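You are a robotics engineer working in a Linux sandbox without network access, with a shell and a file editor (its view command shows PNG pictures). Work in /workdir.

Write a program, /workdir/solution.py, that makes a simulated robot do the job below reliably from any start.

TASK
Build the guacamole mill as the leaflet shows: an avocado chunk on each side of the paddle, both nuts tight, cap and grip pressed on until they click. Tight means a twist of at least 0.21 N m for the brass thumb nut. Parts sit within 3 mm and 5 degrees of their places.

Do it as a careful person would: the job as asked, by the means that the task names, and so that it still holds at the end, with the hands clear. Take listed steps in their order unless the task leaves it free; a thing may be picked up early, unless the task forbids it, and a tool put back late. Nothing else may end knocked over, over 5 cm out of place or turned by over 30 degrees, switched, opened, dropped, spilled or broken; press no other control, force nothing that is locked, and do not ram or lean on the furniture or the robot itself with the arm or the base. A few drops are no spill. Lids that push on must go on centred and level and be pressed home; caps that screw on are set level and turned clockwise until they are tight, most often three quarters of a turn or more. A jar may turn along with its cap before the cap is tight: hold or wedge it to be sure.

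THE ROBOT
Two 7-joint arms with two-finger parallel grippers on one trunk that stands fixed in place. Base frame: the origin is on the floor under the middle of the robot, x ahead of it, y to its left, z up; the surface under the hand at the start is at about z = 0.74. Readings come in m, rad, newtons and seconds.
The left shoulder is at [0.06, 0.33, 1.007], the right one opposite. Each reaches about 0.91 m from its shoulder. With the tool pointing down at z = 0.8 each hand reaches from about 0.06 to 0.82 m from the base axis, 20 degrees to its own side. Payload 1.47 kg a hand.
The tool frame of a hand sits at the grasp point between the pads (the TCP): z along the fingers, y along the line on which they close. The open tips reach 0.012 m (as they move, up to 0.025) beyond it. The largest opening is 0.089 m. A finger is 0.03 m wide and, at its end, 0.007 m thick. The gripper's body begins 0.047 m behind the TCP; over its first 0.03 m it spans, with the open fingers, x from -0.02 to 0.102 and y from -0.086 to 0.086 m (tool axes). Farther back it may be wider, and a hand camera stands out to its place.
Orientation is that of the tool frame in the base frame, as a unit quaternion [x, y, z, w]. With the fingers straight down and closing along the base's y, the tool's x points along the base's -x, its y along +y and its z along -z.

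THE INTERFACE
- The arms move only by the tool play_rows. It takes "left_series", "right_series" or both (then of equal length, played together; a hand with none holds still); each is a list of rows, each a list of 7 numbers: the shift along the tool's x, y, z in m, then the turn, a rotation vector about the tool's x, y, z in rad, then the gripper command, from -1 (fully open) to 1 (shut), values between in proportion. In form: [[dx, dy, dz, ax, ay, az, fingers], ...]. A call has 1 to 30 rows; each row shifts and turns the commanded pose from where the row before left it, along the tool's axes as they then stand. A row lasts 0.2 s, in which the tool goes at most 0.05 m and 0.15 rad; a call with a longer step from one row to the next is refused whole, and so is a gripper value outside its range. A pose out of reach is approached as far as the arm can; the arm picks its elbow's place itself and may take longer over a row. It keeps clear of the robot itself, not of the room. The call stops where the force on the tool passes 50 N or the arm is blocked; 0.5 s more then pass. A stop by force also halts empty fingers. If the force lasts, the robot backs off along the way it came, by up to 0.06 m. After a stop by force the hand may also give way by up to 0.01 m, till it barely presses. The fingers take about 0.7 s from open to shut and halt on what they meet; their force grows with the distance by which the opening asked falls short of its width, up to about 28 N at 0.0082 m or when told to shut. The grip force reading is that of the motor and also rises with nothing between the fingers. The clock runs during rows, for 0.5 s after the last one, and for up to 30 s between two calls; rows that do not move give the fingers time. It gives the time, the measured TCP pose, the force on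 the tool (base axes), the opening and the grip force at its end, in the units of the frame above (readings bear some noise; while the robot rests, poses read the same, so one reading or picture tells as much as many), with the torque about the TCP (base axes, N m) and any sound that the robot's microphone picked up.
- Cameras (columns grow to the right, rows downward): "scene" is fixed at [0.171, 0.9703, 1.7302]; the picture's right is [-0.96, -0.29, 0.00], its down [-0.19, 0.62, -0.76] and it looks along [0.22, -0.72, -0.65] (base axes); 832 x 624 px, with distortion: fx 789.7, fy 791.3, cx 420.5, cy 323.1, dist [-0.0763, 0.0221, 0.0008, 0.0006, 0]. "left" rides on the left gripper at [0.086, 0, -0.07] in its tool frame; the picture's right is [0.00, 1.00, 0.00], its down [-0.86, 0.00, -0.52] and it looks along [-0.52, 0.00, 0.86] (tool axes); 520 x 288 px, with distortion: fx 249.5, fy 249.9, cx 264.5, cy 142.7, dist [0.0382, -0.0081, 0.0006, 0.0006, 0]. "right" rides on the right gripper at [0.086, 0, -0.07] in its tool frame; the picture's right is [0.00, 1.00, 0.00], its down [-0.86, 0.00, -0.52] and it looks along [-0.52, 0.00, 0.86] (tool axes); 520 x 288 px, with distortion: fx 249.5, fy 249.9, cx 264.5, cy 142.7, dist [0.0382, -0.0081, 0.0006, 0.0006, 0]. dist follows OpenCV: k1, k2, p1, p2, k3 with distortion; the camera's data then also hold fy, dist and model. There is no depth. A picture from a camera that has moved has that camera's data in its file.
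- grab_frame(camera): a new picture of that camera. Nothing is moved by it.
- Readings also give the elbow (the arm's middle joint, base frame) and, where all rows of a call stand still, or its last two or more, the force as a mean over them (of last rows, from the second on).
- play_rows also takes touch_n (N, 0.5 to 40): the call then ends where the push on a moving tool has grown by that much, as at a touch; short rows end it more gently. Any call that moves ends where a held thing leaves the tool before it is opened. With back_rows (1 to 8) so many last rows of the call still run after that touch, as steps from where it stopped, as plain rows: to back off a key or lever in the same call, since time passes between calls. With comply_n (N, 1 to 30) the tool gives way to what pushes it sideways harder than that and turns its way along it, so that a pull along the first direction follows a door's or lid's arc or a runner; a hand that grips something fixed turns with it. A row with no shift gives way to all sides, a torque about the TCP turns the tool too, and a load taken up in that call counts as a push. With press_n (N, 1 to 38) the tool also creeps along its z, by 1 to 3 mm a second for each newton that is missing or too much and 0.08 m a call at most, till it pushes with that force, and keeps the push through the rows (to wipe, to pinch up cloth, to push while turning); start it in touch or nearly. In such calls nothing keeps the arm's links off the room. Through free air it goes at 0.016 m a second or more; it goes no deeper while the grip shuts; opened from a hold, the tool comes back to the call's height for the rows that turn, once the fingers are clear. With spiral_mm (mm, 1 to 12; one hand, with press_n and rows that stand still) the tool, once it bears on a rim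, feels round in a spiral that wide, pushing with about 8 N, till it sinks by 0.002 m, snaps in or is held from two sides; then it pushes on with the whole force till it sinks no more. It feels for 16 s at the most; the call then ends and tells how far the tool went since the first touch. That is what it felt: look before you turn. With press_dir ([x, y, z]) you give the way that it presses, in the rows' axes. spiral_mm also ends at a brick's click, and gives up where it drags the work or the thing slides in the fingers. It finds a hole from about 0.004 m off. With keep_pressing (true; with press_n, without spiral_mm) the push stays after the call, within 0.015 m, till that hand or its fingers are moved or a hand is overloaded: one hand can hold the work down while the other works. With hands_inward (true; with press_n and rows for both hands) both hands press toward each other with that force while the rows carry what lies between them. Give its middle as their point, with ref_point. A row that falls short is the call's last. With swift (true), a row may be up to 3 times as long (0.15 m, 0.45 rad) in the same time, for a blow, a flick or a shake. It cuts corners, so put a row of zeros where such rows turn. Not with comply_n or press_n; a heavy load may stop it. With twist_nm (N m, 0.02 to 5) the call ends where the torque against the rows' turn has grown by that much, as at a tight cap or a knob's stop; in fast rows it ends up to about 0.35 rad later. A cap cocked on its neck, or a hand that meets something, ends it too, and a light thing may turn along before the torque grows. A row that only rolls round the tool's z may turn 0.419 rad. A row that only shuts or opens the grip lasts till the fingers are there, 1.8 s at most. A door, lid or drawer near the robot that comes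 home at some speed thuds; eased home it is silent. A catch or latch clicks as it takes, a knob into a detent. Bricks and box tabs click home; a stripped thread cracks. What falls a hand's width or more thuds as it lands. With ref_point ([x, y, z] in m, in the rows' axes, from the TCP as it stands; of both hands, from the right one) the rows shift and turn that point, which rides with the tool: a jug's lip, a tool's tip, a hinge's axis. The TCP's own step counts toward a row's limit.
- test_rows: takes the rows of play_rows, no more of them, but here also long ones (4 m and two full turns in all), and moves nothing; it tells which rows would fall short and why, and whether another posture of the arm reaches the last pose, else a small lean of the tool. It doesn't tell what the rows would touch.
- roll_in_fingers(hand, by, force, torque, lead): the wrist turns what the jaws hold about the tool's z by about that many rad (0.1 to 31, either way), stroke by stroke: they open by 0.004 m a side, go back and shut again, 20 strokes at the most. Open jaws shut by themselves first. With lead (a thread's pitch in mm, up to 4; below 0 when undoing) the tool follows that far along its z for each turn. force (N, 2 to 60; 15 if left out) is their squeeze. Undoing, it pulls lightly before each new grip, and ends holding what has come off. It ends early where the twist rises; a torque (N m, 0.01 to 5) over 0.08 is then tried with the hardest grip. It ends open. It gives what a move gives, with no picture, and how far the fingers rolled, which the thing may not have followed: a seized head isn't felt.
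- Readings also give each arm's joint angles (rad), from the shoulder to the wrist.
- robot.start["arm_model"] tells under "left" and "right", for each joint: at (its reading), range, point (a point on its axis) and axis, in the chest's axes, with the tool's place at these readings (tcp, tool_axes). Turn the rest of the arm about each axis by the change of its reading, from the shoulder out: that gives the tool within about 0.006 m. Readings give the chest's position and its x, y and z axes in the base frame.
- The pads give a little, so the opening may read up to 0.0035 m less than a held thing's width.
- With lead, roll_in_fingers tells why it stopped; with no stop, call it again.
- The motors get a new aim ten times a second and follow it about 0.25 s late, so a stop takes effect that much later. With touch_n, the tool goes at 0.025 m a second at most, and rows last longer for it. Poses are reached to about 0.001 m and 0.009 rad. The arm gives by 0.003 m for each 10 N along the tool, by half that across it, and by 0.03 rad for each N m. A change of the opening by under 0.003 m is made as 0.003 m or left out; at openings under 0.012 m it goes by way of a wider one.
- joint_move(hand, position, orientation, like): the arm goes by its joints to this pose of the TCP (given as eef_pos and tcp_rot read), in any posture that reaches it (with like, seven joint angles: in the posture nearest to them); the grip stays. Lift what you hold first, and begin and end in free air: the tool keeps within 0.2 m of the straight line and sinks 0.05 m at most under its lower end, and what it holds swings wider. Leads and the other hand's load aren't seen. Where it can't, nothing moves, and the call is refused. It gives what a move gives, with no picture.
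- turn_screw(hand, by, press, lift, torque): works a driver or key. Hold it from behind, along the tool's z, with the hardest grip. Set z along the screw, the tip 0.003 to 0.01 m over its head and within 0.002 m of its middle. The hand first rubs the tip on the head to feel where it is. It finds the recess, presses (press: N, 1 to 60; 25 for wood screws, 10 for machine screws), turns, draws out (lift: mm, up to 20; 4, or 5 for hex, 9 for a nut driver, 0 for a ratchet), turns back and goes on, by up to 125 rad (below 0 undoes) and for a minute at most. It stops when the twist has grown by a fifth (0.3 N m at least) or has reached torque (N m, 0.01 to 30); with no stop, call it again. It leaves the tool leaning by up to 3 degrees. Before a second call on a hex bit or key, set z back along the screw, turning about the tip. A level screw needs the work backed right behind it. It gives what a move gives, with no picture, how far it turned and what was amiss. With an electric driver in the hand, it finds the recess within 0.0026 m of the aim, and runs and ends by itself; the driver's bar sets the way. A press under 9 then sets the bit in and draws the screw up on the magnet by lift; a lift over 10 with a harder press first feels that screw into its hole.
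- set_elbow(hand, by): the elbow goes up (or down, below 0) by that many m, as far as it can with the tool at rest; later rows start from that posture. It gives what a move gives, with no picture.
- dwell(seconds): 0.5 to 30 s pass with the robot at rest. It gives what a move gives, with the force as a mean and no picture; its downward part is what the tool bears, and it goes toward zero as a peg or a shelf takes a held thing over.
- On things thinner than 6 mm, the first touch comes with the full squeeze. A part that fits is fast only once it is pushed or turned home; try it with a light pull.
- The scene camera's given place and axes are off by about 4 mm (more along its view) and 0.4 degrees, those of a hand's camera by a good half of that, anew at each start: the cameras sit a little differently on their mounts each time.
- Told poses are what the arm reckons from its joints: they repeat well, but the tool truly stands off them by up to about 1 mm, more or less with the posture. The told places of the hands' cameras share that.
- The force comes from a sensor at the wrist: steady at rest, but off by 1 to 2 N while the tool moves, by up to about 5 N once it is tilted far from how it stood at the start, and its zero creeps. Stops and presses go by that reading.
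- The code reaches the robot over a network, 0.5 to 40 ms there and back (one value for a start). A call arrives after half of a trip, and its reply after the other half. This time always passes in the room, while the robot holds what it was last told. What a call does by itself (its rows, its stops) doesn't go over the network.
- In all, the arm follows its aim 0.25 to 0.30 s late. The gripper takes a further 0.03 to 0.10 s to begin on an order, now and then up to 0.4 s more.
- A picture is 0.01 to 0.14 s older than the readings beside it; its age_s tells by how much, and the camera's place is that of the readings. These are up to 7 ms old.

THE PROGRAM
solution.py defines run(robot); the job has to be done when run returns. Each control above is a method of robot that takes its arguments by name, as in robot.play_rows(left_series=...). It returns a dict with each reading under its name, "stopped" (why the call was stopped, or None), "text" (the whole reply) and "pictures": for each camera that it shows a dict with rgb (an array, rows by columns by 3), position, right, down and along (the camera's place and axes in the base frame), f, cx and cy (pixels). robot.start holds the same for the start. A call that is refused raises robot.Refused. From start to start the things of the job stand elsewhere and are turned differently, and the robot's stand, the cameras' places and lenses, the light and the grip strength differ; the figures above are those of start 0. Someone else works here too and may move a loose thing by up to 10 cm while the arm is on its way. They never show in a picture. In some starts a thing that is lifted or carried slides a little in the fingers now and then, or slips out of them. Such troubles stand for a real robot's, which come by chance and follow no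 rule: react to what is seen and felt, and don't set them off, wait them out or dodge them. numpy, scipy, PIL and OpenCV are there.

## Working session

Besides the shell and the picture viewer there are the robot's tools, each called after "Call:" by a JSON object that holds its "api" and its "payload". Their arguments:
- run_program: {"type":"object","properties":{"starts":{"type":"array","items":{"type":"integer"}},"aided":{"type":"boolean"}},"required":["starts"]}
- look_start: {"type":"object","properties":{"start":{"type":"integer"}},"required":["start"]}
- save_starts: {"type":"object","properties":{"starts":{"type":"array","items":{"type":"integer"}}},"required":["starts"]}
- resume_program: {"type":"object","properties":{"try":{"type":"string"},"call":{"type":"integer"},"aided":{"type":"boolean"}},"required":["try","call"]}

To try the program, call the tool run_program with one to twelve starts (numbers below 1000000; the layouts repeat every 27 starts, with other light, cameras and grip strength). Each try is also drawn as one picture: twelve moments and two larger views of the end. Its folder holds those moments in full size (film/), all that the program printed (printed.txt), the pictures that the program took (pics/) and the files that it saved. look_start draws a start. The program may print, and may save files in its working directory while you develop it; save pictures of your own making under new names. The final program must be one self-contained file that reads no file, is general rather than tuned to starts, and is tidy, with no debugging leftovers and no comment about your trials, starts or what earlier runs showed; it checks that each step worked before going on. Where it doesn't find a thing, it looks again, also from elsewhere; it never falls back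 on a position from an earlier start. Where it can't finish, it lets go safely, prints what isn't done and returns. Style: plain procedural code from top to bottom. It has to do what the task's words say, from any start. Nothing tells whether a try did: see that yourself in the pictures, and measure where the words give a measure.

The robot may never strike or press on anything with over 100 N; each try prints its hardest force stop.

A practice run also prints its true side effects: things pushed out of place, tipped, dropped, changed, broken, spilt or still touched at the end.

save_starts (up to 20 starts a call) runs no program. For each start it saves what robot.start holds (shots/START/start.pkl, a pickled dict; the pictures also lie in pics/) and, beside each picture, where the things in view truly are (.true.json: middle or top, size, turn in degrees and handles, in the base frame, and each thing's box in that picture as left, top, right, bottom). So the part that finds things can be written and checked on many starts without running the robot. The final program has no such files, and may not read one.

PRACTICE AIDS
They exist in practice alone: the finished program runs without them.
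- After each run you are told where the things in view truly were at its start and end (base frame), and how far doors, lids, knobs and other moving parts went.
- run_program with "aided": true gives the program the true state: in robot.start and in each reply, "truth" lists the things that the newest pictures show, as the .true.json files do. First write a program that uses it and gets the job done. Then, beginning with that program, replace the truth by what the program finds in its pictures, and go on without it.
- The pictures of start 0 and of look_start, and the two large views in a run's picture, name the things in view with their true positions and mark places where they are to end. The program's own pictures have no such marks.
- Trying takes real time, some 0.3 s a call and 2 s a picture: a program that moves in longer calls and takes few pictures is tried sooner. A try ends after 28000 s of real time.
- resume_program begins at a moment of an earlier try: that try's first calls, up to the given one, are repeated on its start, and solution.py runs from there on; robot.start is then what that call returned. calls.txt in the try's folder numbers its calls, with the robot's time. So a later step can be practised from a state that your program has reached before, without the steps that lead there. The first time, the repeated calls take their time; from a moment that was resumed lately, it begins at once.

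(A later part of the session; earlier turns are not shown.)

```bash
cd /workdir; cat dev/64_grips.py dev/66_seats.py
```

```text
# ---------------------------------------------------------------- choosing a grip

def pinch(point, width, bite, pitch=0, aside=0, spin=0, roll=0, cost=0.0):
    """A way to hold a part: the pads close on a point of it, so far within their tips and aside (mm, degrees)."""
    axes = turn(Z * np.radians(spin)) @ turn(X * np.radians(roll)) @ pointing_down(0, np.radians(pitch))
    place = np.multiply(point, MM) - axes @ [aside * MM, 0, tip_reach(width * MM) - bite * MM]
    return {'pose': frame(place, axes), 'width': width * MM, 'cost': cost}


def from_above(point, width, depth, pitches=(0, -15, 15), spins=(0,), roll=0):
    """Pinches from above, in which the pads reach so deep under a point at the top of the part."""
    return [pinch(np.subtract(point, Z * (depth - 15 * abs(np.sin(np.radians(pitch))))), width, 0, pitch, 0, spin, roll,
                  cost=abs(pitch) / 10) for pitch in pitches for spin in spins]


def across(height, width, depth, pitches, cost=0):
    """Pinches for a turned part that lies on its side, in which a corner of the pads reaches so deep past its axis."""
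    return [pinch((np.sign(pitch) * depth, 0, height), width, 0, pitch, 15 * np.sign(pitch * (90 - abs(pitch))),
                  cost=cost + abs(abs(pitch) - 45) / 25 + 7 / depth) for pitch in pitches]


def by_the_tips(height, width):
    """Shallow pinches for a turned part that lies on its side where the fingers have little room."""
    return [pinch((0, 0, height), width, bite, pitch, aside, cost=2 + 5 / bite + (aside / 10) ** 2)
            for bite in (2.5, 5) for pitch in (-90, 90, 70, 110) for aside in (-17, -13, -8, 0, 8, 13, 17)]


def tube_grips(length, width):
    return (from_above((0, 0, length), width, 20) + across(length - 16, width, 7.5, (-45, 45, -60, 60, -30, 30, -75, 75))
            + across(8, width, 6, (-70, 70), cost=3))


GRIPS = {
    'long spacer': tube_grips(75, 20),
    'short spacer': tube_grips(60, 20),
    'bowl': [grip for side in (-1, 1) for grip in from_above((0, side * 58, 56), 6, 15, roll=-15 * side)],
    'deck': from_above((63.5, 0, 12), 17, 16, spins=(-90, 90))
    + [{**grip, 'cost': 4} for grip in from_above((63.5, 0, 12), 17, 10, (0,), (-90, 90))],
    'hopper': [grip for side in (-1, 1) for grip in from_above((0, side * 59, 66), 5, 17, roll=-12 * side)],
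    'sieve': from_above((0, 0, 19), 22, 13),
    'paddle': from_above((0, 0, 106), 10, 30, (0,), range(0, 180, 15)) + from_above((0, 0, 106), 10, 25, (-15, 15), (0, 90))
    + [grip for height in (76, 92) for grip in across(height, 10, 8.4 - height / 20, (45, 55, 37), cost=6)],
    'chunk': [pinch((x, 0, 19), 42, 4.5, pitch * side, 0, 90 + 90 * side)
              for x, pitch in ((-7, 13), (-7, 11), (-3, 8), (-5, 7), (-3, 6), (0, 4)) for side in (1, -1)],
    'bridge': from_above((0, 0, 14), 30, 11, spins=(90,)),
    'nut': from_above((0, 0, 14), 29, 11, (0,)),
    'crank': from_above((0, -24, 12), 24, 9.5, spins=(-90, 90)),
    'cap': from_above((0, 0, 18), 18, 14),
    'grip': from_above((0, 0, 35), 26, 20) + across(22, 26, 9.5, (-45, 45, -60, 60, -30, 30)),
}
# The grips by which a nut or the cap with some lean is turned a quarter toward upright.
TURNING_UP = {
    ('nut', 90): across(9.5, 29, 3, (45, -45)),
    ('nut', 180): [pinch((0, 0, 12), 29, 0, pitch, 15 * np.sign(pitch), cost=4) for pitch in (120, -120, 130, -130)],
    ('cap', 90): across(15, 18, 6.5, (-45, 45)),
}
# Further grips that serve only to set a part down where it is easier to take.
ROUGH_GRIPS = {
    'long spacer': [grip for height in (37, 60) for depth in (7.5, 3) for grip in across(height, 20, depth, (-90, 90))],
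    'short spacer': [grip for depth in (7.5, 3) for grip in across(30, 20, depth, (-90, 90))],
    'bridge': [grip for y in (-55, 55) for grip in from_above((0, y, 14), 30, 11, (0,), (-90, 90))]
    + [pinch((0, y, z), 30, 0, pitch, 0, 90, cost=4) for y, z, pitch in ((-90, 6, 50), (-97, 3, 36), (-100, 2, 30))],
    'chunk': from_above((-5, 0, 29), 42, 20, (0, -15, 15, -30, 30), (0, 180)),
    'nut': [pinch((0, 0, 9.5), 29, bite, pitch, aside, cost=4 / bite + abs(aside) / 10 + abs(pitch) / 60)
            for bite in (2.5, 5) for pitch in (0, 20, -20, 40, -40, 60, -60, 90, -90) for aside in (-9, 0, 9)]
    + TURNING_UP['nut', 180] + [pinch((0, 0, 11.5), 29, 0, 180, cost=4)],
    'cap': across(15, 18, 6.5, (-45, 45, -38, 38)) + across(13, 18, 6.5, (-30, 30)) + across(8, 18, 6.5, (-90, 90))
    + by_the_tips(7, 18) + [pinch((0, 0, 9), 18, 2.5, 0, aside, roll=90, cost=5) for aside in (-12, 0, 12)],
    'grip': across(22, 26, 9.5, (-90, 90)) + by_the_tips(23, 26),
}


def symmetries(kind, flips=False):
    """The turns that leave a kind of part looking the same."""
    traits = KINDS[kind]
    turns = [frame(axes=turn(Z * 2 * np.pi * k / traits['turns'])) for k in range(traits['turns'])]
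    over = frame(Z * traits['height'], turn(X * np.pi))
    return turns + [over @ one for one in turns if flips and traits['flips']]


def release_opening(width):
    """How far the fingers open to let go of a part; a wide part leaves little room."""
    return width + (0.008 if width < 0.04 else 0.004)


def best_seat(hand, kind, grip, seats, points, limit=np.inf):
    """For a part held in a grip: the cost, the part's pose and the tool's pose at the handiest of some seats."""
    best, pads = (limit, None, None), hand_boxes(grip['width'])[:4]
    for seat in sorted(seats, key=lambda seat: seat['cost']):
        if seat['cost'] < best[0] and ('place' in seat or hand in hands_for(seat['pose'][:3, 3])):
            poses = [seat['pose'] @ one @ grip['pose'] for one in symmetries(kind)]
            costs = judge(hand, poses, [release_opening(grip['width']), grip['width']], points, seat['rise']) + seat['cost']
            costs[[cost < best[0] and gap_to(points, pose, pads) < 0.5 * MM for pose, cost in zip(poses, costs)]] = np.inf
            if costs.min() < best[0]:
                best = (costs.min(), seat, poses[costs.argmin()])
    return best


def plan_pick(part, grips, seats, *without):
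    """The handiest way to take a part to one of some seats, if some other parts were not there, or None."""
    kind, plans = part['kind'], []
    points, others = obstacles(*without), obstacles(part, *without)
    stands = [part['pose'] @ one for one in symmetries(kind, flips=True)]
    for rank, hand in enumerate(hands_for(middle_of(part))):
        rank += STATE['failed'][kind, hand] ** 2 / 2
        for grip in sorted(grips, key=lambda grip: grip['cost']):
            least = min([plan['cost'] for plan in plans], default=np.inf) - grip['cost'] - rank
            at_seat = None
            options = [stand for stand in stands if (stand @ grip['pose'])[2, 2] < -0.45]
            for spare in (0.022, 0.012, 0.006) if options and least > 0 else ():
                costs = judge(hand, [stand @ grip['pose'] for stand in options],
                              [grip['width'] + spare, grip['width']], points, HOVER)
                costs += [2 * ((stand @ grip['pose'])[2, 0] < -0.4) for stand in options]
                if costs.min() < least:
                    at_seat = best_seat(hand, kind, grip, seats, others, least)[0] if at_seat is None else at_seat
                    cost = costs.min() + at_seat
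                    if cost < least:
                        least = cost
                        plans.append({'cost': cost + grip['cost'] + rank, 'kind': kind, 'hand': hand, 'grip': grip,
                                      'seats': seats, 'stand': options[costs.argmin()], 'opening': grip['width'] + spare})
    return min(plans, key=lambda plan: plan['cost'], default=None)


# ---------------------------------------------------------------- the places in the mill

RODS_AT = [(0, -92), (0, 92)]
# For each kind, in the leaflet's order: the part that shows where it goes, its spots on that part, its height there,
# and the heights above its place at which it may catch on the way down, each with the play that it has (all in mm).
PLACES = {
    'long spacer': ('base', RODS_AT, 22, {177: 0.8}),
    'bowl': ('base', [(0, 0)], 22, {5: 1.2}),
    'deck': ('base', [(0, 0)], 97, {102: 0.8}),
    'hopper': ('deck', [(0, 0)], -6, {18: 1.2}),
    'sieve': ('hopper', [(0, 0)], 3.5, {15: 1.2}),
    'paddle': ('sieve', [(0, 0)], 3.5, {16: 0.8}),
    'chunk': ('paddle', [(27.5, 0), (-27.5, 0)], 0, {}),
    'short spacer': ('deck', RODS_AT, 12, {90: 0.8}),
    'bridge': ('paddle', [(0, 0)], 71, {57: 2, 47: 1.2, 35.5: 0.7, 31: 0.8}),
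    'nut': ('bridge', RODS_AT, 14, {16: 0.8}),
    'crank': ('paddle', [(0, 0)], 106, {22: 0.9, 12: 0.7}),
    'grip': ('crank', [(0, -62)], 12, {20: 0.8}),
    'cap': ('crank', [(0, 0)], 12, {10: 0.8}),
}
ON_RODS = ('long spacer', 'deck', 'short spacer', 'bridge')
# For parts that fit only when rightly turned: how far from their middle a turn takes up their play.
LEVERS = {'deck': ROD_Y, 'bridge': ROD_Y, 'crank': 0.016}
PECKS = 45
# From how far over their places some parts may be let go, where the hand has no room lower down (mm).
DROPS = {'long spacer': (0, 20, 40, 60), 'short spacer': (0, 20, 40, 60), 'chunk': (2, 5, 9, 16, 20, 25, 30)}
# A chunk that has swung in the fingers may be let go a little tilted (rad).
TILTS = {'chunk': (0, -0.09, 0.09)}
# The heights over their places under which parts have found their way in, to be let go, turned or pressed (mm).
LOW_ENOUGH = {'bowl': 2.2, 'chunk': 8, 'nut': 11, 'cap': 4, 'grip': 6}
THREAD, TIGHT = 1.25 * MM, 0.3
# The crank hangs on the shaft's key by so much, without and with the cap, and turns on it by so much to either side (rad).
CRANK_SAGS, CRANK_PLAY = (0.087, 0.06), 0.05
SOFT_SQUEEZES = MM * np.array([2, 2.6, 3.2])
HOVER = 0.06
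# The openings by which the fingers come down on the grip, with the lower one staying just under the crank.
SQUEEZE_OPENINGS = MM * np.array([74, 70, 66, 62, 58])
# The room that the mill takes up as it grows.
MILL = np.vstack([slab(150, 230, 0, 109, spacing=12), lathe((64, 109), (64, 157)), slab(30, 220, 109, 199, spacing=12)])


def places(kind):
    """The poses of a kind of part in the finished mill."""
    guide, spots, z, _ = PLACES[kind]
    pose = placed(guide)[0]['pose']
    pointer = placed({'chunk': 'paddle', 'crank': 'paddle', 'nut': 'bridge'}.get(kind, 'deck')) or placed('base')
    level = turn(Z * wrap(heading_of(pointer[0]['pose']), np.pi))
    axes = pose[:3, :3] if guide == 'crank' else level
    if kind == 'chunk':
        pose = shifted(pose, (placed('deck')[0]['pose'] - pose)[:3, 3] * [0.5, 0.5, 0])
    return [frame(pose[:3, 3] + axes @ [x * MM, y * MM, z * MM], axes if kind == 'grip' else level @ turn(Z * np.pi * (x < 0)))
            for x, y in spots]


def free_seats(kind, but=None):
    """Where a part may be let go: at a place that no other has taken, or, where it can slide home, some way above it."""
    seats = []
    for index, pose in enumerate(places(kind)):
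        if not any(part['place'] == index and part is not but for part in placed(kind)):
            for short in np.multiply(DROPS.get(kind, [0]), MM):
                catches = {height * MM - short: room * MM for height, room in PLACES[kind][3].items()}
                rise = max([0.016 if kind == 'nut' else 0.04 - short, *catches]) + 0.018
                seats += [{'place': index, 'pose': shifted(pose, Z * short) @ frame(axes=turn(Y * tilt)), 'short': short,
                           'tilt': tilt, 'catches': catches, 'rise': rise, 'up': pose[:3, 2],
                           'cost': short * (5 if catches else 300) + 35 * abs(tilt)} for tilt in TILTS.get(kind, [0])]
    return seats


def serving_hands():
    """The hands that reach over the middle of the mill."""
    over = frame(apply(placed('base')[0]['pose'], Z * 0.26), pointing_down(0))
    return [hand for hand in HANDS if postures(hand, [over])[1][0]] or HANDS


def pick_cost(hand, kind, pose, points):
    """What it would cost to take a part with a pose in a grip that brings it to its place, or stands a nut or the cap up."""
    lean = 90 * round(lean_of(pose) / 90)
    grips = TURNING_UP.get((kind, lean), GRIPS[kind][:6])
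    turns = symmetries(kind, flips=True)[::2 if KINDS[kind]['turns'] > 2 and lean != 90 else 1]
    tools = [pose @ one @ grip['pose'] for grip in grips for one in turns]
    tools, width = [tool for tool in tools if tool[2, 2] < -0.45], GRIPS[kind][0]['width']
    return judge(hand, tools, [width + 0.012, width], points, HOVER).min() if tools else np.inf


def spare_seats(part):
    """Free spots on the bench where a part may be set down, as near to upright as it can, and be taken again with ease."""
    kind, found = part['kind'], []
    others = np.vstack([obstacles(part), apply(placed('base')[0]['pose'], MILL)])
    taken = cKDTree(np.vstack([others[others[:, 2] > BOARD_TOP + 2 * MM], body_of(part)])[:, :2])
    spots = apply(STATE['bench'], np.stack(np.meshgrid(np.arange(-0.21, 0.24, 0.01), np.arange(-0.5, 0.51, 0.01), [0]), -1))
    spots = spots.reshape(-1, 3)
    hands = serving_hands()
    reach = np.min([np.linalg.norm(spots[:, :2] - SHOULDERS[hand], axis=1) for hand in hands], 0)
    spots = spots[(reach > 0.26) & (reach < 0.66) & (taken.query(spots[:, :2])[0] > 0.03)]
    for lean in (0,) if lean_of(part['pose']) < 70 else (90, 180) if lean_of(part['pose']) > 135 else (0, 90):
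        for heading in np.arange(4 if lean == 90 else max(1, 4 // KINDS[kind]['turns'])) * np.pi / 2:
            shape = resting(kind, np.zeros(3), heading, lean, 0)
            plan = np.unique(np.round(apply(shape, KINDS[kind]['body'])[:, :2] / 0.008), axis=0) * 0.008
            points = spots[:, None] + np.c_[plan, np.zeros(len(plan))]
            room, beyond = taken.query(points[..., :2], distance_upper_bound=0.1)[0].min(1), off_board(points)
            costs = np.linalg.norm(spots - middle_of(part), axis=1) + 6 * np.exp(-room / 0.03)
            to_edges = apply(inverse(STATE['bench']), points)[..., :2].min(1) - [TABLE_EDGE + 0.025, WALL + 0.06]
            costs[(room < 0.016) | (beyond.max(1) > -0.006) & (beyond.min(1) < 0.015) | (to_edges.min(1) < 0)] = np.inf
            for _ in range(6):
                spot, cost = spots[costs.argmin()], costs.min()
                costs[np.linalg.norm(spots - spot, axis=1) < 0.06] = np.inf
                pose = shifted(shape, [*spot[:2], ground(spot)])
                hand = min(hands, key=lambda hand: np.linalg.norm(spot[:2] - SHOULDERS[hand]))
                if np.isfinite(cost):
                    cost += pick_cost(hand, kind, pose, others) + lean / (8 if kind in ('nut', 'cap') else 30)
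                found += [(cost, pose)] if np.isfinite(cost) else []
    return [{'pose': shifted(pose, Z * short), 'short': short, 'catches': {}, 'rise': HOVER, 'up': Z, 'cost': cost + 100 * short}
            for cost, pose in sorted(found, key=lambda pair: pair[0])[:20]
            for short in ((0, 0.005, 0.009, 0.012) if kind in ('nut', 'cap', 'bridge') else (0,))]


def plan_aside(part, *without):
    return plan_pick(part, GRIPS[part['kind']] + ROUGH_GRIPS.get(part['kind'], []), spare_seats(part), *without)


def first_to_move(part, plan_for):
    """The loose neighbour of a part without which there would be a plan for it, or None."""
    near = cKDTree(body_of(part))
    gaps = [(near.query(body_of(other))[0].min(), other) for other in loose() if other is not part]
    for gap, other in sorted(gaps, key=lambda pair: pair[0])[:3]:
        if gap < 0.07 and plan_for(other) and plan_aside(other):
            return other
    return None


def movable(part):
    """A part, if it can be set aside; else the neighbour that has to go before it, or None."""
    return part if plan_aside(part) else first_to_move(part, lambda other: plan_aside(part, other))


def in_the_way(part):
    """Which part to set aside, if there is no way to bring a part straight to its place: a neighbour or the part itself."""
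    seats = free_seats(part['kind'])
    return first_to_move(part, lambda other: plan_pick(part, GRIPS[part['kind']], seats, other)) or movable(part)


def under_deck():
    """A loose part to set aside, lest one should be out of reach under the deck's edge, or None."""
    deck = cKDTree(apply(places('deck')[0], DECK)[:, :2])
    under = [part for part in loose() if part['kind'] != 'deck' and deck.query(body_of(part)[:, :2])[0].min() < 0.042]
    return next(filter(None, map(movable, under)), None)
```

```bash
cd /workdir; cat dev/60_routes.py dev/30_arms.py
```

```text
# ---------------------------------------------------------------- finding room for the hand

PARKED = {'right': frame([0.26, -0.35, 1.14], pointing_down(0)), 'left': frame([0.26, 0.56, 1.14], pointing_down(0.8))}
# The pegs and the paddle's socket on the board, a fence before the things at the table's far left, and its near edge.
FIXTURES = np.vstack([*[lathe((4, 0), (4, 13), x=x, y=y) for x in (-5, 55) for y in (-330, -390)],
                      lathe((11, 0), (11, 16), x=-85, y=-345), slab(500, 1, 0, 100, y=545, spacing=12),
                      slab(1, 1100, -13, -12)[::2] + X * TABLE_EDGE])
# How to look at a spot, in order of choice: the camera's dip in degrees, and how much farther off it stays.
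STEEP = ((90, 0), (90, 0.04), (78, 0), (90, 0.08), (78, 0.06), (90, 0.13), (64, 0), (64, 0.08))
SLANTING = ((55, 0), (62, 0), (55, 0.04), (62, 0.05), (55, 0.09), (62, 0.1))
AHEAD = np.radians([0, -15, 15, -30, 30, -50, 50, -90, 90])
# The room round the mill into which someone may push it while a hand is on its way.
MILL_YARD = slab(300, 380, 0, 220, corner=75, spacing=20)
COLUMNS = [lathe((70, 700), (70, 1000), x=x / MM, y=y / MM)[::3] for x, y in SHOULDERS.values()]


def hand_boxes(opening):
    """The hand as boxes (low corner, high corner) in the tool's axes; the first four are its pads."""
    half, tip = opening / 2 / MM, tip_reach(opening) / MM
    finger = np.array([[[-15, half, tip - 11], [15, half + 7.5, tip]], [[-16, half, tip - 45], [16, half + 13.5, tip - 11]],
                       [[-13, half, tip - 55], [13, half + 24, tip - 45]], [[-13, half, tip - 66], [13, half + 38, tip - 55]],
                       [[-8, half + 10, -85], [8, 52 + 0.76 * half, tip - 63]]])
    fingers = np.stack([finger, np.sort(finger * [1, -1, 1], axis=1)], 1).reshape(-1, 2, 3)
    return MM * np.concatenate([fingers, [
        [[-24, -53, -70], [24, 53, -47]], [[-31, -53, -110], [31, 53, -70]], [[-40, -55, -230], [40, 55, -110]],
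        [[-58, -18, -120], [-30, 18, -77]], [[73, -14, -100], [111, 14, -63]],
        [[55, -7, -112], [80, 7, -85]], [[30, -7, -130], [55, 7, -100]]]])


def box_corners(boxes):
    return np.stack([boxes[:, pick, [0, 1, 2]] for pick in np.ndindex(2, 2, 2)], 1).reshape(-1, 3)


def gap_to(points, pose, boxes):
    """The least distance from some points to boxes that ride on a pose, up to 5 cm."""
    local = apply(inverse(pose), points).astype(np.float32)
    local = local[((local > boxes[:, 0].min(0) - 0.05) & (local < boxes[:, 1].max(0) + 0.05)).all(1)]
    gaps = [np.maximum(np.maximum(low - local, local - high), 0) for low, high in boxes.astype(np.float32)]
    return np.sqrt(min((gap * gap).sum(1).min(initial=0.0025) for gap in gaps))


def to_wall(points):
    return apply(inverse(STATE['bench']), points)[..., 1] - WALL


def headroom(poses, boxes):
    """For each pose, the least distance of boxes that ride on it from the bench, and from the wall less a margin."""
    points = box_corners(boxes) @ poses[:, :3, :3].transpose(0, 2, 1) + poses[:, None, :3, 3]
    off_table = apply(inverse(STATE['bench']), points)[..., 0] < TABLE_EDGE - 3 * MM
    return np.minimum(points[..., 2] - ground(points) + 0.015 * off_table, to_wall(points) - 0.008).min(1)


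def bulk_of(part):
    """The points of a part that the hand keeps clear of; a spacer on its side may be rolled away a little."""
    points = body_of(part)
    if 'spacer' in part['kind'] and lean_of(part['pose']) > 80:
        aside = unit(np.cross(part['pose'][:3, 2], Z))
        points -= 0.3 * np.outer((points - middle_of(part)) @ aside, aside)
    return points


def obstacles(*but):
    """Points on all that stands on the bench, but for some parts."""
    rim = slab(*(BOARD_HIGH - BOARD_LOW) / MM, 0, 0)[::2] + [*(BOARD_LOW + BOARD_HIGH) / 2, 0]
    rim = rim[np.isclose(rim[:, :2], BOARD_LOW).any(1) | np.isclose(rim[:, :2], BOARD_HIGH).any(1)]
    points = np.vstack([apply(STATE['bench'], np.vstack([FIXTURES, rim])), *STATE['battens'], *COLUMNS,
                        *[bulk_of(part) for part in STATE['parts'] if not any(part is other for other in but)]])
    return points[np.unique(np.round(points / 0.003) @ [1e6, 1e3, 1], return_index=True)[1]]


def other_hand(hand):
    return HANDS[hand == 'right']


def arm_balls(hand, angles):
    """For rows of joint angles: the middles of the balls that stand for elbow, forearm and wrist."""
    joints = arm_frames(hand, angles)[1]
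    return np.stack([joints[:, 3], (joints[:, 3] + joints[:, 4]) / 2, joints[:, 4], joints[:, 6]], 1)


@functools.cache
def parked_arm(hand):
    """Points in a parked arm from its shoulder on, and in the room under its hand, from where the other arm could not rise."""
    angles = postures(hand, [PARKED[hand]])[0]
    shoulder = arm_frames(hand, angles)[1][0, 0]
    return cKDTree([shoulder, *arm_balls(hand, angles)[0], *PARKED[hand][:3, 3] + np.outer([0.06, -0.06, -0.18], Z)])


def arm_gaps(hand, angles, points):
    """For rows of joint angles: the least distance of forearm and wrist from some points, the wall and the other arm."""
    balls, radii = arm_balls(hand, angles), np.array([0.1, 0.095, 0.095, 0.06])
    gaps = [cKDTree(points).query(balls, distance_upper_bound=0.16)[0], to_wall(balls),
            parked_arm(other_hand(hand)).query(balls)[0] - 0.115]
    return (np.min(gaps, 0) - radii).min(1)


def judge(hand, poses, openings, points, rise, least=None):
    """What each tool pose costs, coming down on it from above: infinite if it is out of reach or has no room.

    Poses like one to which the arm did not find its way cost more."""
    least = least or STATE['least gap']
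    poses, costs, shapes = np.array(poses), np.full(len(poses), np.inf), [hand_boxes(opening) for opening in openings]
    roomy = np.min([headroom(poses, boxes) for boxes in shapes], 0) > least
    if not roomy.any():
        return costs
    angles, good = postures(hand, poses)
    above, good_above = postures(hand, [shifted(pose, Z * rise) for pose in poses], angles)
    good &= good_above & (np.abs(above - angles).max(1) < 0.5 + 3 * rise) & (arm_gaps(hand, angles, points) > 0.005)
    for index in np.flatnonzero(good & roomy):
        gap, height = min(0.05, to_wall(apply(poses[index], box_corners(shapes[0]))).min() / 2 - 0.007), 0.0
        while gap > least and height < rise + 0.004:
            here = gap_to(points, shifted(poses[index], Z * height), shapes[0])
            gap, height = min(gap, here + height / 20 * (here > least)), height + max(here, 0.004)
        if gap > least:
            wrist, stretch = np.abs(angles[index, 4:]), max(1.05 - above[index, 3], 0)
            costs[index] = (4 * np.exp(-gap / 0.005) + 0.3 * wrist[0] + 0.1 * wrist[2] ** 2 + 2 * (wrist[2] > 2.85)
                            + 3 * stretch + 3 * (stretch > 0.33))
    for goal in STATE['missed'][hand]:
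        alike = np.einsum('nij,ij->n', poses[:, :3, :3], goal[:3, :3]) > 2.4
        costs += 7 * (alike & (np.linalg.norm(poses[:, :2, 3] - goal[:2, 3], axis=1) < 0.12))
    return costs


def route_is_clear(hand, stations, points, margin):
    """Whether the hand and its load stay clear while the joints go evenly from each posture to the next."""
    path = np.vstack([np.linspace(a, b, int(np.abs(b - a).max() / (0.012 + 2 * margin)) + 2)
                      for a, b in zip(stations, stations[1:])])
    poses = arm_frames(hand, path)[0]
    shapes = [(np.eye(4), hand_boxes(float(reading(hand, 'width'))))]
    if STATE['held']:
        body = KINDS[STATE['held']['part']['kind']]['body']
        strips = np.array_split(body[body[:, 1].argsort()], 8)
        shapes.append((STATE['held']['pose'], np.array([[strip.min(0), strip.max(0)] for strip in strips])))
    return (all(headroom(poses @ place, boxes).min() > margin for place, boxes in shapes)
            and all(gap_to(points, pose @ place, boxes) > margin
                    for pose in poses[np.argsort(poses[:, 2, 3])] for place, boxes in shapes)
            and arm_gaps(hand, path, points).min() > -0.01)


def stations_over(hand, pose, angles, points, margin):
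    """The clear poses at and straight over a pose that the arm reaches from its posture there, each with its posture."""
    poses = [shifted(pose, Z * rise) for rise in np.arange(11) * 0.025]
    above, good = postures(hand, poses, angles)
    above[0], good[0] = angles, True
    return [station for station, within in zip(zip(poses, above), np.cumprod(good))
            if within and route_is_clear(hand, [station[1]] * 2, points, margin)]


def passes_between(hand, start, goal):
    """Poses with postures by way of which a route may go: over either end and drawn in or leaning out, and high up."""
    poses = []
    for pose in (goal, start):
        inward = unit([*(SHOULDERS[hand] - pose[:2, 3]), 0])
        poses += [frame(pose[:3, 3] + inward * back + Z * up, turn(np.cross(Z, inward) * lean) @ pose[:3, :3])
                  for back, up, lean in ((0.06, 0.06, 0), (0.12, 0.1, 0), (0, 0.07, 0.3), (0, 0.11, 0.5))]
        poses += [frame([x, y * np.sign(SHOULDERS[hand][1]), 1.14], pose[:3, :3]) for x, y in ((0.5, 0.15), (0.4, 0.3))]
    return [(pose, angles) for pose, angles, good in zip(poses, *postures(hand, poses)) if good]


def find_route(hand, goal, points, margin, detour):
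    """A clear route from straight over the tool to straight over a pose, as poses with postures, or None."""
    def is_clear(one, other):
        return route_is_clear(hand, [one[1], other[1]], points, margin)

    ends = stations_over(hand, goal, postures(hand, [goal])[0][0], points, margin)
    starts = ends and stations_over(hand, STATE['aim'][hand], reading(hand, 'joint angles'), points, margin)
    rungs = {tuple(sum(pose[2, 3] < height for pose, _ in ladder[:-1]) for ladder in (starts, ends))
             for height in np.arange(0.75, 1.3, 0.025)} if starts else ()
    for up, down in sorted(rungs):
        if is_clear(starts[up], ends[down]):
            return [starts[up], ends[down]]
    passes, tails = passes_between(hand, STATE['aim'][hand], goal) if starts and detour else [], [[end] for end in ends[::-3]]
    while passes and tails:
        links = [next((tail for tail in tails if is_clear(way, tail[0])), None) for way in passes]
        tails = [[way, *tail] for way, tail in zip(passes, links) if tail]
        passes = [way for way, tail in zip(passes, links) if not tail]
        route = next(([start, *tail] for tail in tails for start in starts[::-3] if is_clear(start, tail[0])), None)
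        if route:
            return route
    return None


def swing_in_legs(hand, goal, angles):
    """Swings the arm to a posture in short legs, over which it strays less from the even way."""
    now = reading(hand, 'joint angles')
    length = np.linalg.norm(np.diff(arm_frames(hand, np.linspace(now, angles, 9))[0][:, :3, 3], axis=0), axis=1).sum()
    steps = np.linspace(now, angles, int(length / 0.14) + 2)[1:]
    for pose, step in zip([*arm_frames(hand, steps)[0][:-1], goal], steps):
        swing_to(hand, pose, step)


def travel(hand, goal):
    """Takes the tool to a pose: straight up, across by the joints, straight down; near the mill, from high up and slowly."""
    other = other_hand(hand)
    if np.linalg.norm(STATE['aim'][other][:3, 3] - PARKED[other][:3, 3]) > 0.01 and goal is not PARKED[hand]:
        travel(other, PARKED[other])
    points, yard = obstacles(*[STATE['held']['part']] if STATE['held'] else []), apply(placed('base')[0]['pose'], MILL_YARD)
    roomy = find_route(hand, goal, np.vstack([points, yard]), 0.04, False)
    route = roomy or find_route(hand, goal, np.vstack([points, yard]), 0.014, False)
    for margin, detour in ((0.02, False), (0.01, False), (0.015, True), (0.005, True), (0.0005, True)):
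        route = route or find_route(hand, goal, points, margin, detour)
    if not route:
        STATE['missed'][hand].append(goal)
        raise Setback(f'no clear route for the {hand} hand')
    near_mill = not route_is_clear(hand, postures(hand, [goal] * 2)[0], yard, 0.014)
    log('route', bool(roomy), len(route))
    if route[0][0][2, 3] > STATE['aim'][hand][2, 3]:
        go(hand, route[0][0], stride=0.03)
    for pose, angles in route[1:]:
        (swing_to if roomy else swing_in_legs)(hand, pose, angles)
    if route[-1][0][2, 3] > goal[2, 3]:
        go(hand, goal, **{'stride': 0.005, 'touch_n': 8} if near_mill else {'stride': 0.03})


def hands_for(spot):
    """The hands that may work at a spot, the handier one first."""
    return ('left', 'right') if spot[1] > STATE['bench'][1, 3] + 0.12 else ('right', 'left')[:1 + (spot[1] > -0.2)]


def view_of(spot, distance, headings=None, hand=None, vantages=STEEP):
    """Takes a picture of a spot from the handiest place, with the camera toward one of some headings, the first if it can."""
    points, choices = obstacles(), np.arange(12) * np.pi / 6 if headings is None else headings
    for hand in [hand] if hand else hands_for(spot):
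        for dip, further in vantages:
            axes = [pointing_down(angle, np.radians(dip - 90) + CAMERA_DIP) for angle in choices]
            poses = [frame(spot - tool @ apply(CAMERA_MOUNT, Z * (distance + further)), tool) for tool in axes]
            costs = judge(hand, poses, [float(reading(hand, 'width'))], points, 0.02, least=0.022)
            costs += 0 if headings is None else 2 * np.abs(wrap(headings - headings[0], np.pi))
            if np.isfinite(costs.min()):
                travel(hand, poses[costs.argmin()])
                return look(hand)
    raise Setback('there is no place to look from')


# ---------------------------------------------------------------- the arms

def command(name, **arguments):
    """Calls one of the robot's controls and keeps its readings."""
    try:
        reply = getattr(STATE['robot'], name)(**arguments)
    except STATE['robot'].Refused as refusal:
        raise Setback(f'the robot refused a call: {refusal}') from refusal
    STATE['readings'].update(reply)
    STATE['heard'] += reply.get('heard') or ''
    return reply


def reading(hand, name):
    return np.array(STATE['readings'][f'{hand}_{name}'], float)


def tool_pose(hand):
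    return frame(reading(hand, 'eef_pos'), Rotation.from_quat(reading(hand, 'tcp_rot')).as_matrix())


def pointing_down(heading, pitch=0.0):
    """Tool axes with the camera toward a heading; a pitch tips the fingers to the camera's side."""
    return turn(Z * heading) @ np.diag([1.0, -1, -1]) @ turn(Y * pitch)


def arm_frames(hand, angles):
    """For rows of joint angles: the tool's poses, and each joint's point and axis."""
    model = {key: np.array(value, float) for key, value in STATE['robot'].start['arm_model'][hand].items()}
    axes = np.tile(np.eye(3), (len(angles), 1, 1))
    shift = np.tile(np.array(STATE['robot'].start['chest position'], float), (len(angles), 1))
    points, directions = [], []
    for point, axis, change in zip(model['point'], model['axis'], (angles - model['at']).T):
        points.append(axes @ point + shift)
        directions.append(axes @ axis)
        axes = axes @ Rotation.from_rotvec(np.outer(change, unit(axis))).as_matrix()
        shift = points[-1] - axes @ point
    poses = np.tile(np.eye(4), (len(angles), 1, 1))
    poses[:, :3, :3], poses[:, :3, 3] = axes @ model['tool_axes'].T, axes @ model['tcp'] + shift
    return poses, np.stack(points, 1), np.stack(directions, 1)


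def postures(hand, goals, near=None):
    """Joint angles, with the elbow up, for many tool poses, and which of them the arm takes with ease."""
    goals = np.array(goals)
    angles = np.zeros((len(goals), 7)) + ([0, 0, 0, 2, 0, 1.2, 0] if near is None else near)
    if near is None:
        outward = goals[:, :3, 3] - [*SHOULDERS[hand], 0]
        level = goals[:, 2, 2] > -0.1
        angles[level, 4] = 2 * np.sign(np.cross(outward, goals[:, :3, 2])[level, 2]) * (1 if hand == 'right' else -1)
    for count in range(40):
        poses, points, axes = arm_frames(hand, angles)
        twist = Rotation.from_matrix(goals[:, :3, :3] @ poses[:, :3, :3].transpose(0, 2, 1)).as_rotvec()
        miss = np.hstack([goals[:, :3, 3] - poses[:, :3, 3], 0.3 * twist])
        effect = np.concatenate([np.cross(axes, poses[:, None, :3, 3] - points), 0.3 * axes], 2)
        effect[:, 2] = 0
        if count < 6 and near is None:
            effect[:, 4] = 0
        pull = np.linalg.solve(effect.transpose(0, 2, 1) @ effect + 2e-4 * np.eye(6), miss[..., None])
        step = (effect @ pull)[..., 0]
        angles += step / np.maximum(1, np.abs(step / [0.4, 0.4, 1, 0.4, 0.3, 0.4, 1.5]).max(1))[:, None]
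        if count > 6 and np.abs(step).max() < 1e-3:
            break
    if near is None:
        angles[:, 6] = wrap(angles[:, 6])
    low, high = np.array([-2.0, -1.8, -3, 0.12, -2.8, -0.5, -3.25]), np.array([2.0, 1.8, 3, 3.1, 2.8, 2.9, 3.25])
    ease = np.linalg.svd(effect, compute_uv=False)[:, 5]
    good = (np.linalg.norm(miss, axis=1) < MM) & (angles > low).all(1) & (angles < high).all(1)
    return angles, good & (ease > np.where(angles[:, 3] < 0.8, 0.018, 0.028))


def rows_between(start, end, fingers, stride):
    way, spin = end[:3, 3] - start[:3, 3], turn_of(inverse(start) @ end)
    count = int(max(1, np.ceil(np.linalg.norm(way) / stride), np.ceil(np.linalg.norm(spin) / 0.1)))
    return [[*(way / count @ start[:3, :3] @ turn(spin * row / count)).tolist(), *(spin / count).tolist(), fingers]
            for row in range(count)]


def play(hand, rows, **options):
    """Plays rows; returns why they were stopped, or None."""
    for first in range(0, len(rows), 30):
        stopped = command('play_rows', **{f'{hand}_series': rows[first:first + 30]}, **options)['stopped']
        if stopped:
            return stopped
    return None


def note_aim(hand, goal, stopped):
    """Keeps the commanded pose, from which the next rows count."""
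    astray = np.linalg.norm(tool_pose(hand)[:3, 3] - goal[:3, 3]) > 0.01
    STATE['aim'][hand] = tool_pose(hand) if stopped or astray else goal


def move(hand, *goals, stride=0.025, **options):
    """Takes the tool in straight lines through some poses; returns why it was stopped, or None."""
    path = [STATE['aim'][hand], *goals]
    stopped = play(hand, [row for start, end in zip(path, goals)
                          for row in rows_between(start, end, STATE['fingers'][hand], stride)], **options)
    note_aim(hand, goals[-1], stopped)
    return stopped


def go(hand, *goals, **options):
    """A move through free air. A goal to which the arm does not find its way is kept in mind."""
    stopped = move(hand, *goals, **options)
    if not stopped and np.linalg.norm((tool_pose(hand) - goals[-1])[:3, 3]) > 0.015:
        STATE['missed'][hand].append(goals[-1])
        stopped = 'short of its goal'
    if stopped:
        raise Setback(f'the {hand} hand was {stopped}')


def lift(hand, height, stride=0.015):
    go(hand, shifted(STATE['aim'][hand], Z * height), stride=stride)


def stand_still(hand, rows=2, **options):
    """Plays rows that do not move the tool, for what the options do."""
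    reply = command('play_rows', **{f'{hand}_series': [[0, 0, 0, 0, 0, 0, STATE['fingers'][hand]]] * rows}, **options)
    STATE['aim'][hand] = tool_pose(hand) if options else STATE['aim'][hand]
    return reply


def set_opening(hand, opening):
    fingers = float(np.clip(1 - 2 * opening / FULL_OPENING, -1, 1))
    if fingers != STATE['fingers'][hand]:
        STATE['fingers'][hand] = fingers
        stand_still(hand, 1)


def swing_to(hand, goal, angles):
    """Takes the tool to a pose by the arm's joints, or, where that is refused, by rows along the same way."""
    try:
        stopped = command('joint_move', hand=hand, position=goal[:3, 3].tolist(),
                          orientation=Rotation.from_matrix(goal[:3, :3]).as_quat().tolist(),
                          like=np.clip(angles, -2.95, [3.1] * 6 + [2.95]).tolist())['stopped']
    except Setback:
        now = reading(hand, 'joint angles')
        path = arm_frames(hand, np.linspace(now, angles, int(np.abs(angles - now).max() / 0.09) + 2))[0]
        return go(hand, *path[1:-1], goal)
    note_aim(hand, goal, stopped)
    if stopped:
        raise Setback(f'the {hand} hand was {stopped}')


def look(hand):
    picture = command('grab_frame', camera=hand)['pictures'][hand]
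    return make_view(hand, picture, float(reading(hand, 'width')), STATE['mount'][hand])


def get_ready(robot):
    STATE.update(robot=robot, readings=dict(robot.start), aim={}, fingers={}, mount={}, wood={}, parts=[], battens=[],
                 held=None, plan=None, heard='', failed=collections.Counter(), missed={hand: [] for hand in HANDS})
    STATE['least gap'] = 1.5 * MM
    for hand in HANDS:
        STATE['aim'][hand], STATE['fingers'][hand] = tool_pose(hand), -1.0
        STATE['mount'][hand] = calibrate([make_view(hand, robot.start['pictures'][hand], FULL_OPENING, CAMERA_MOUNT)])
```

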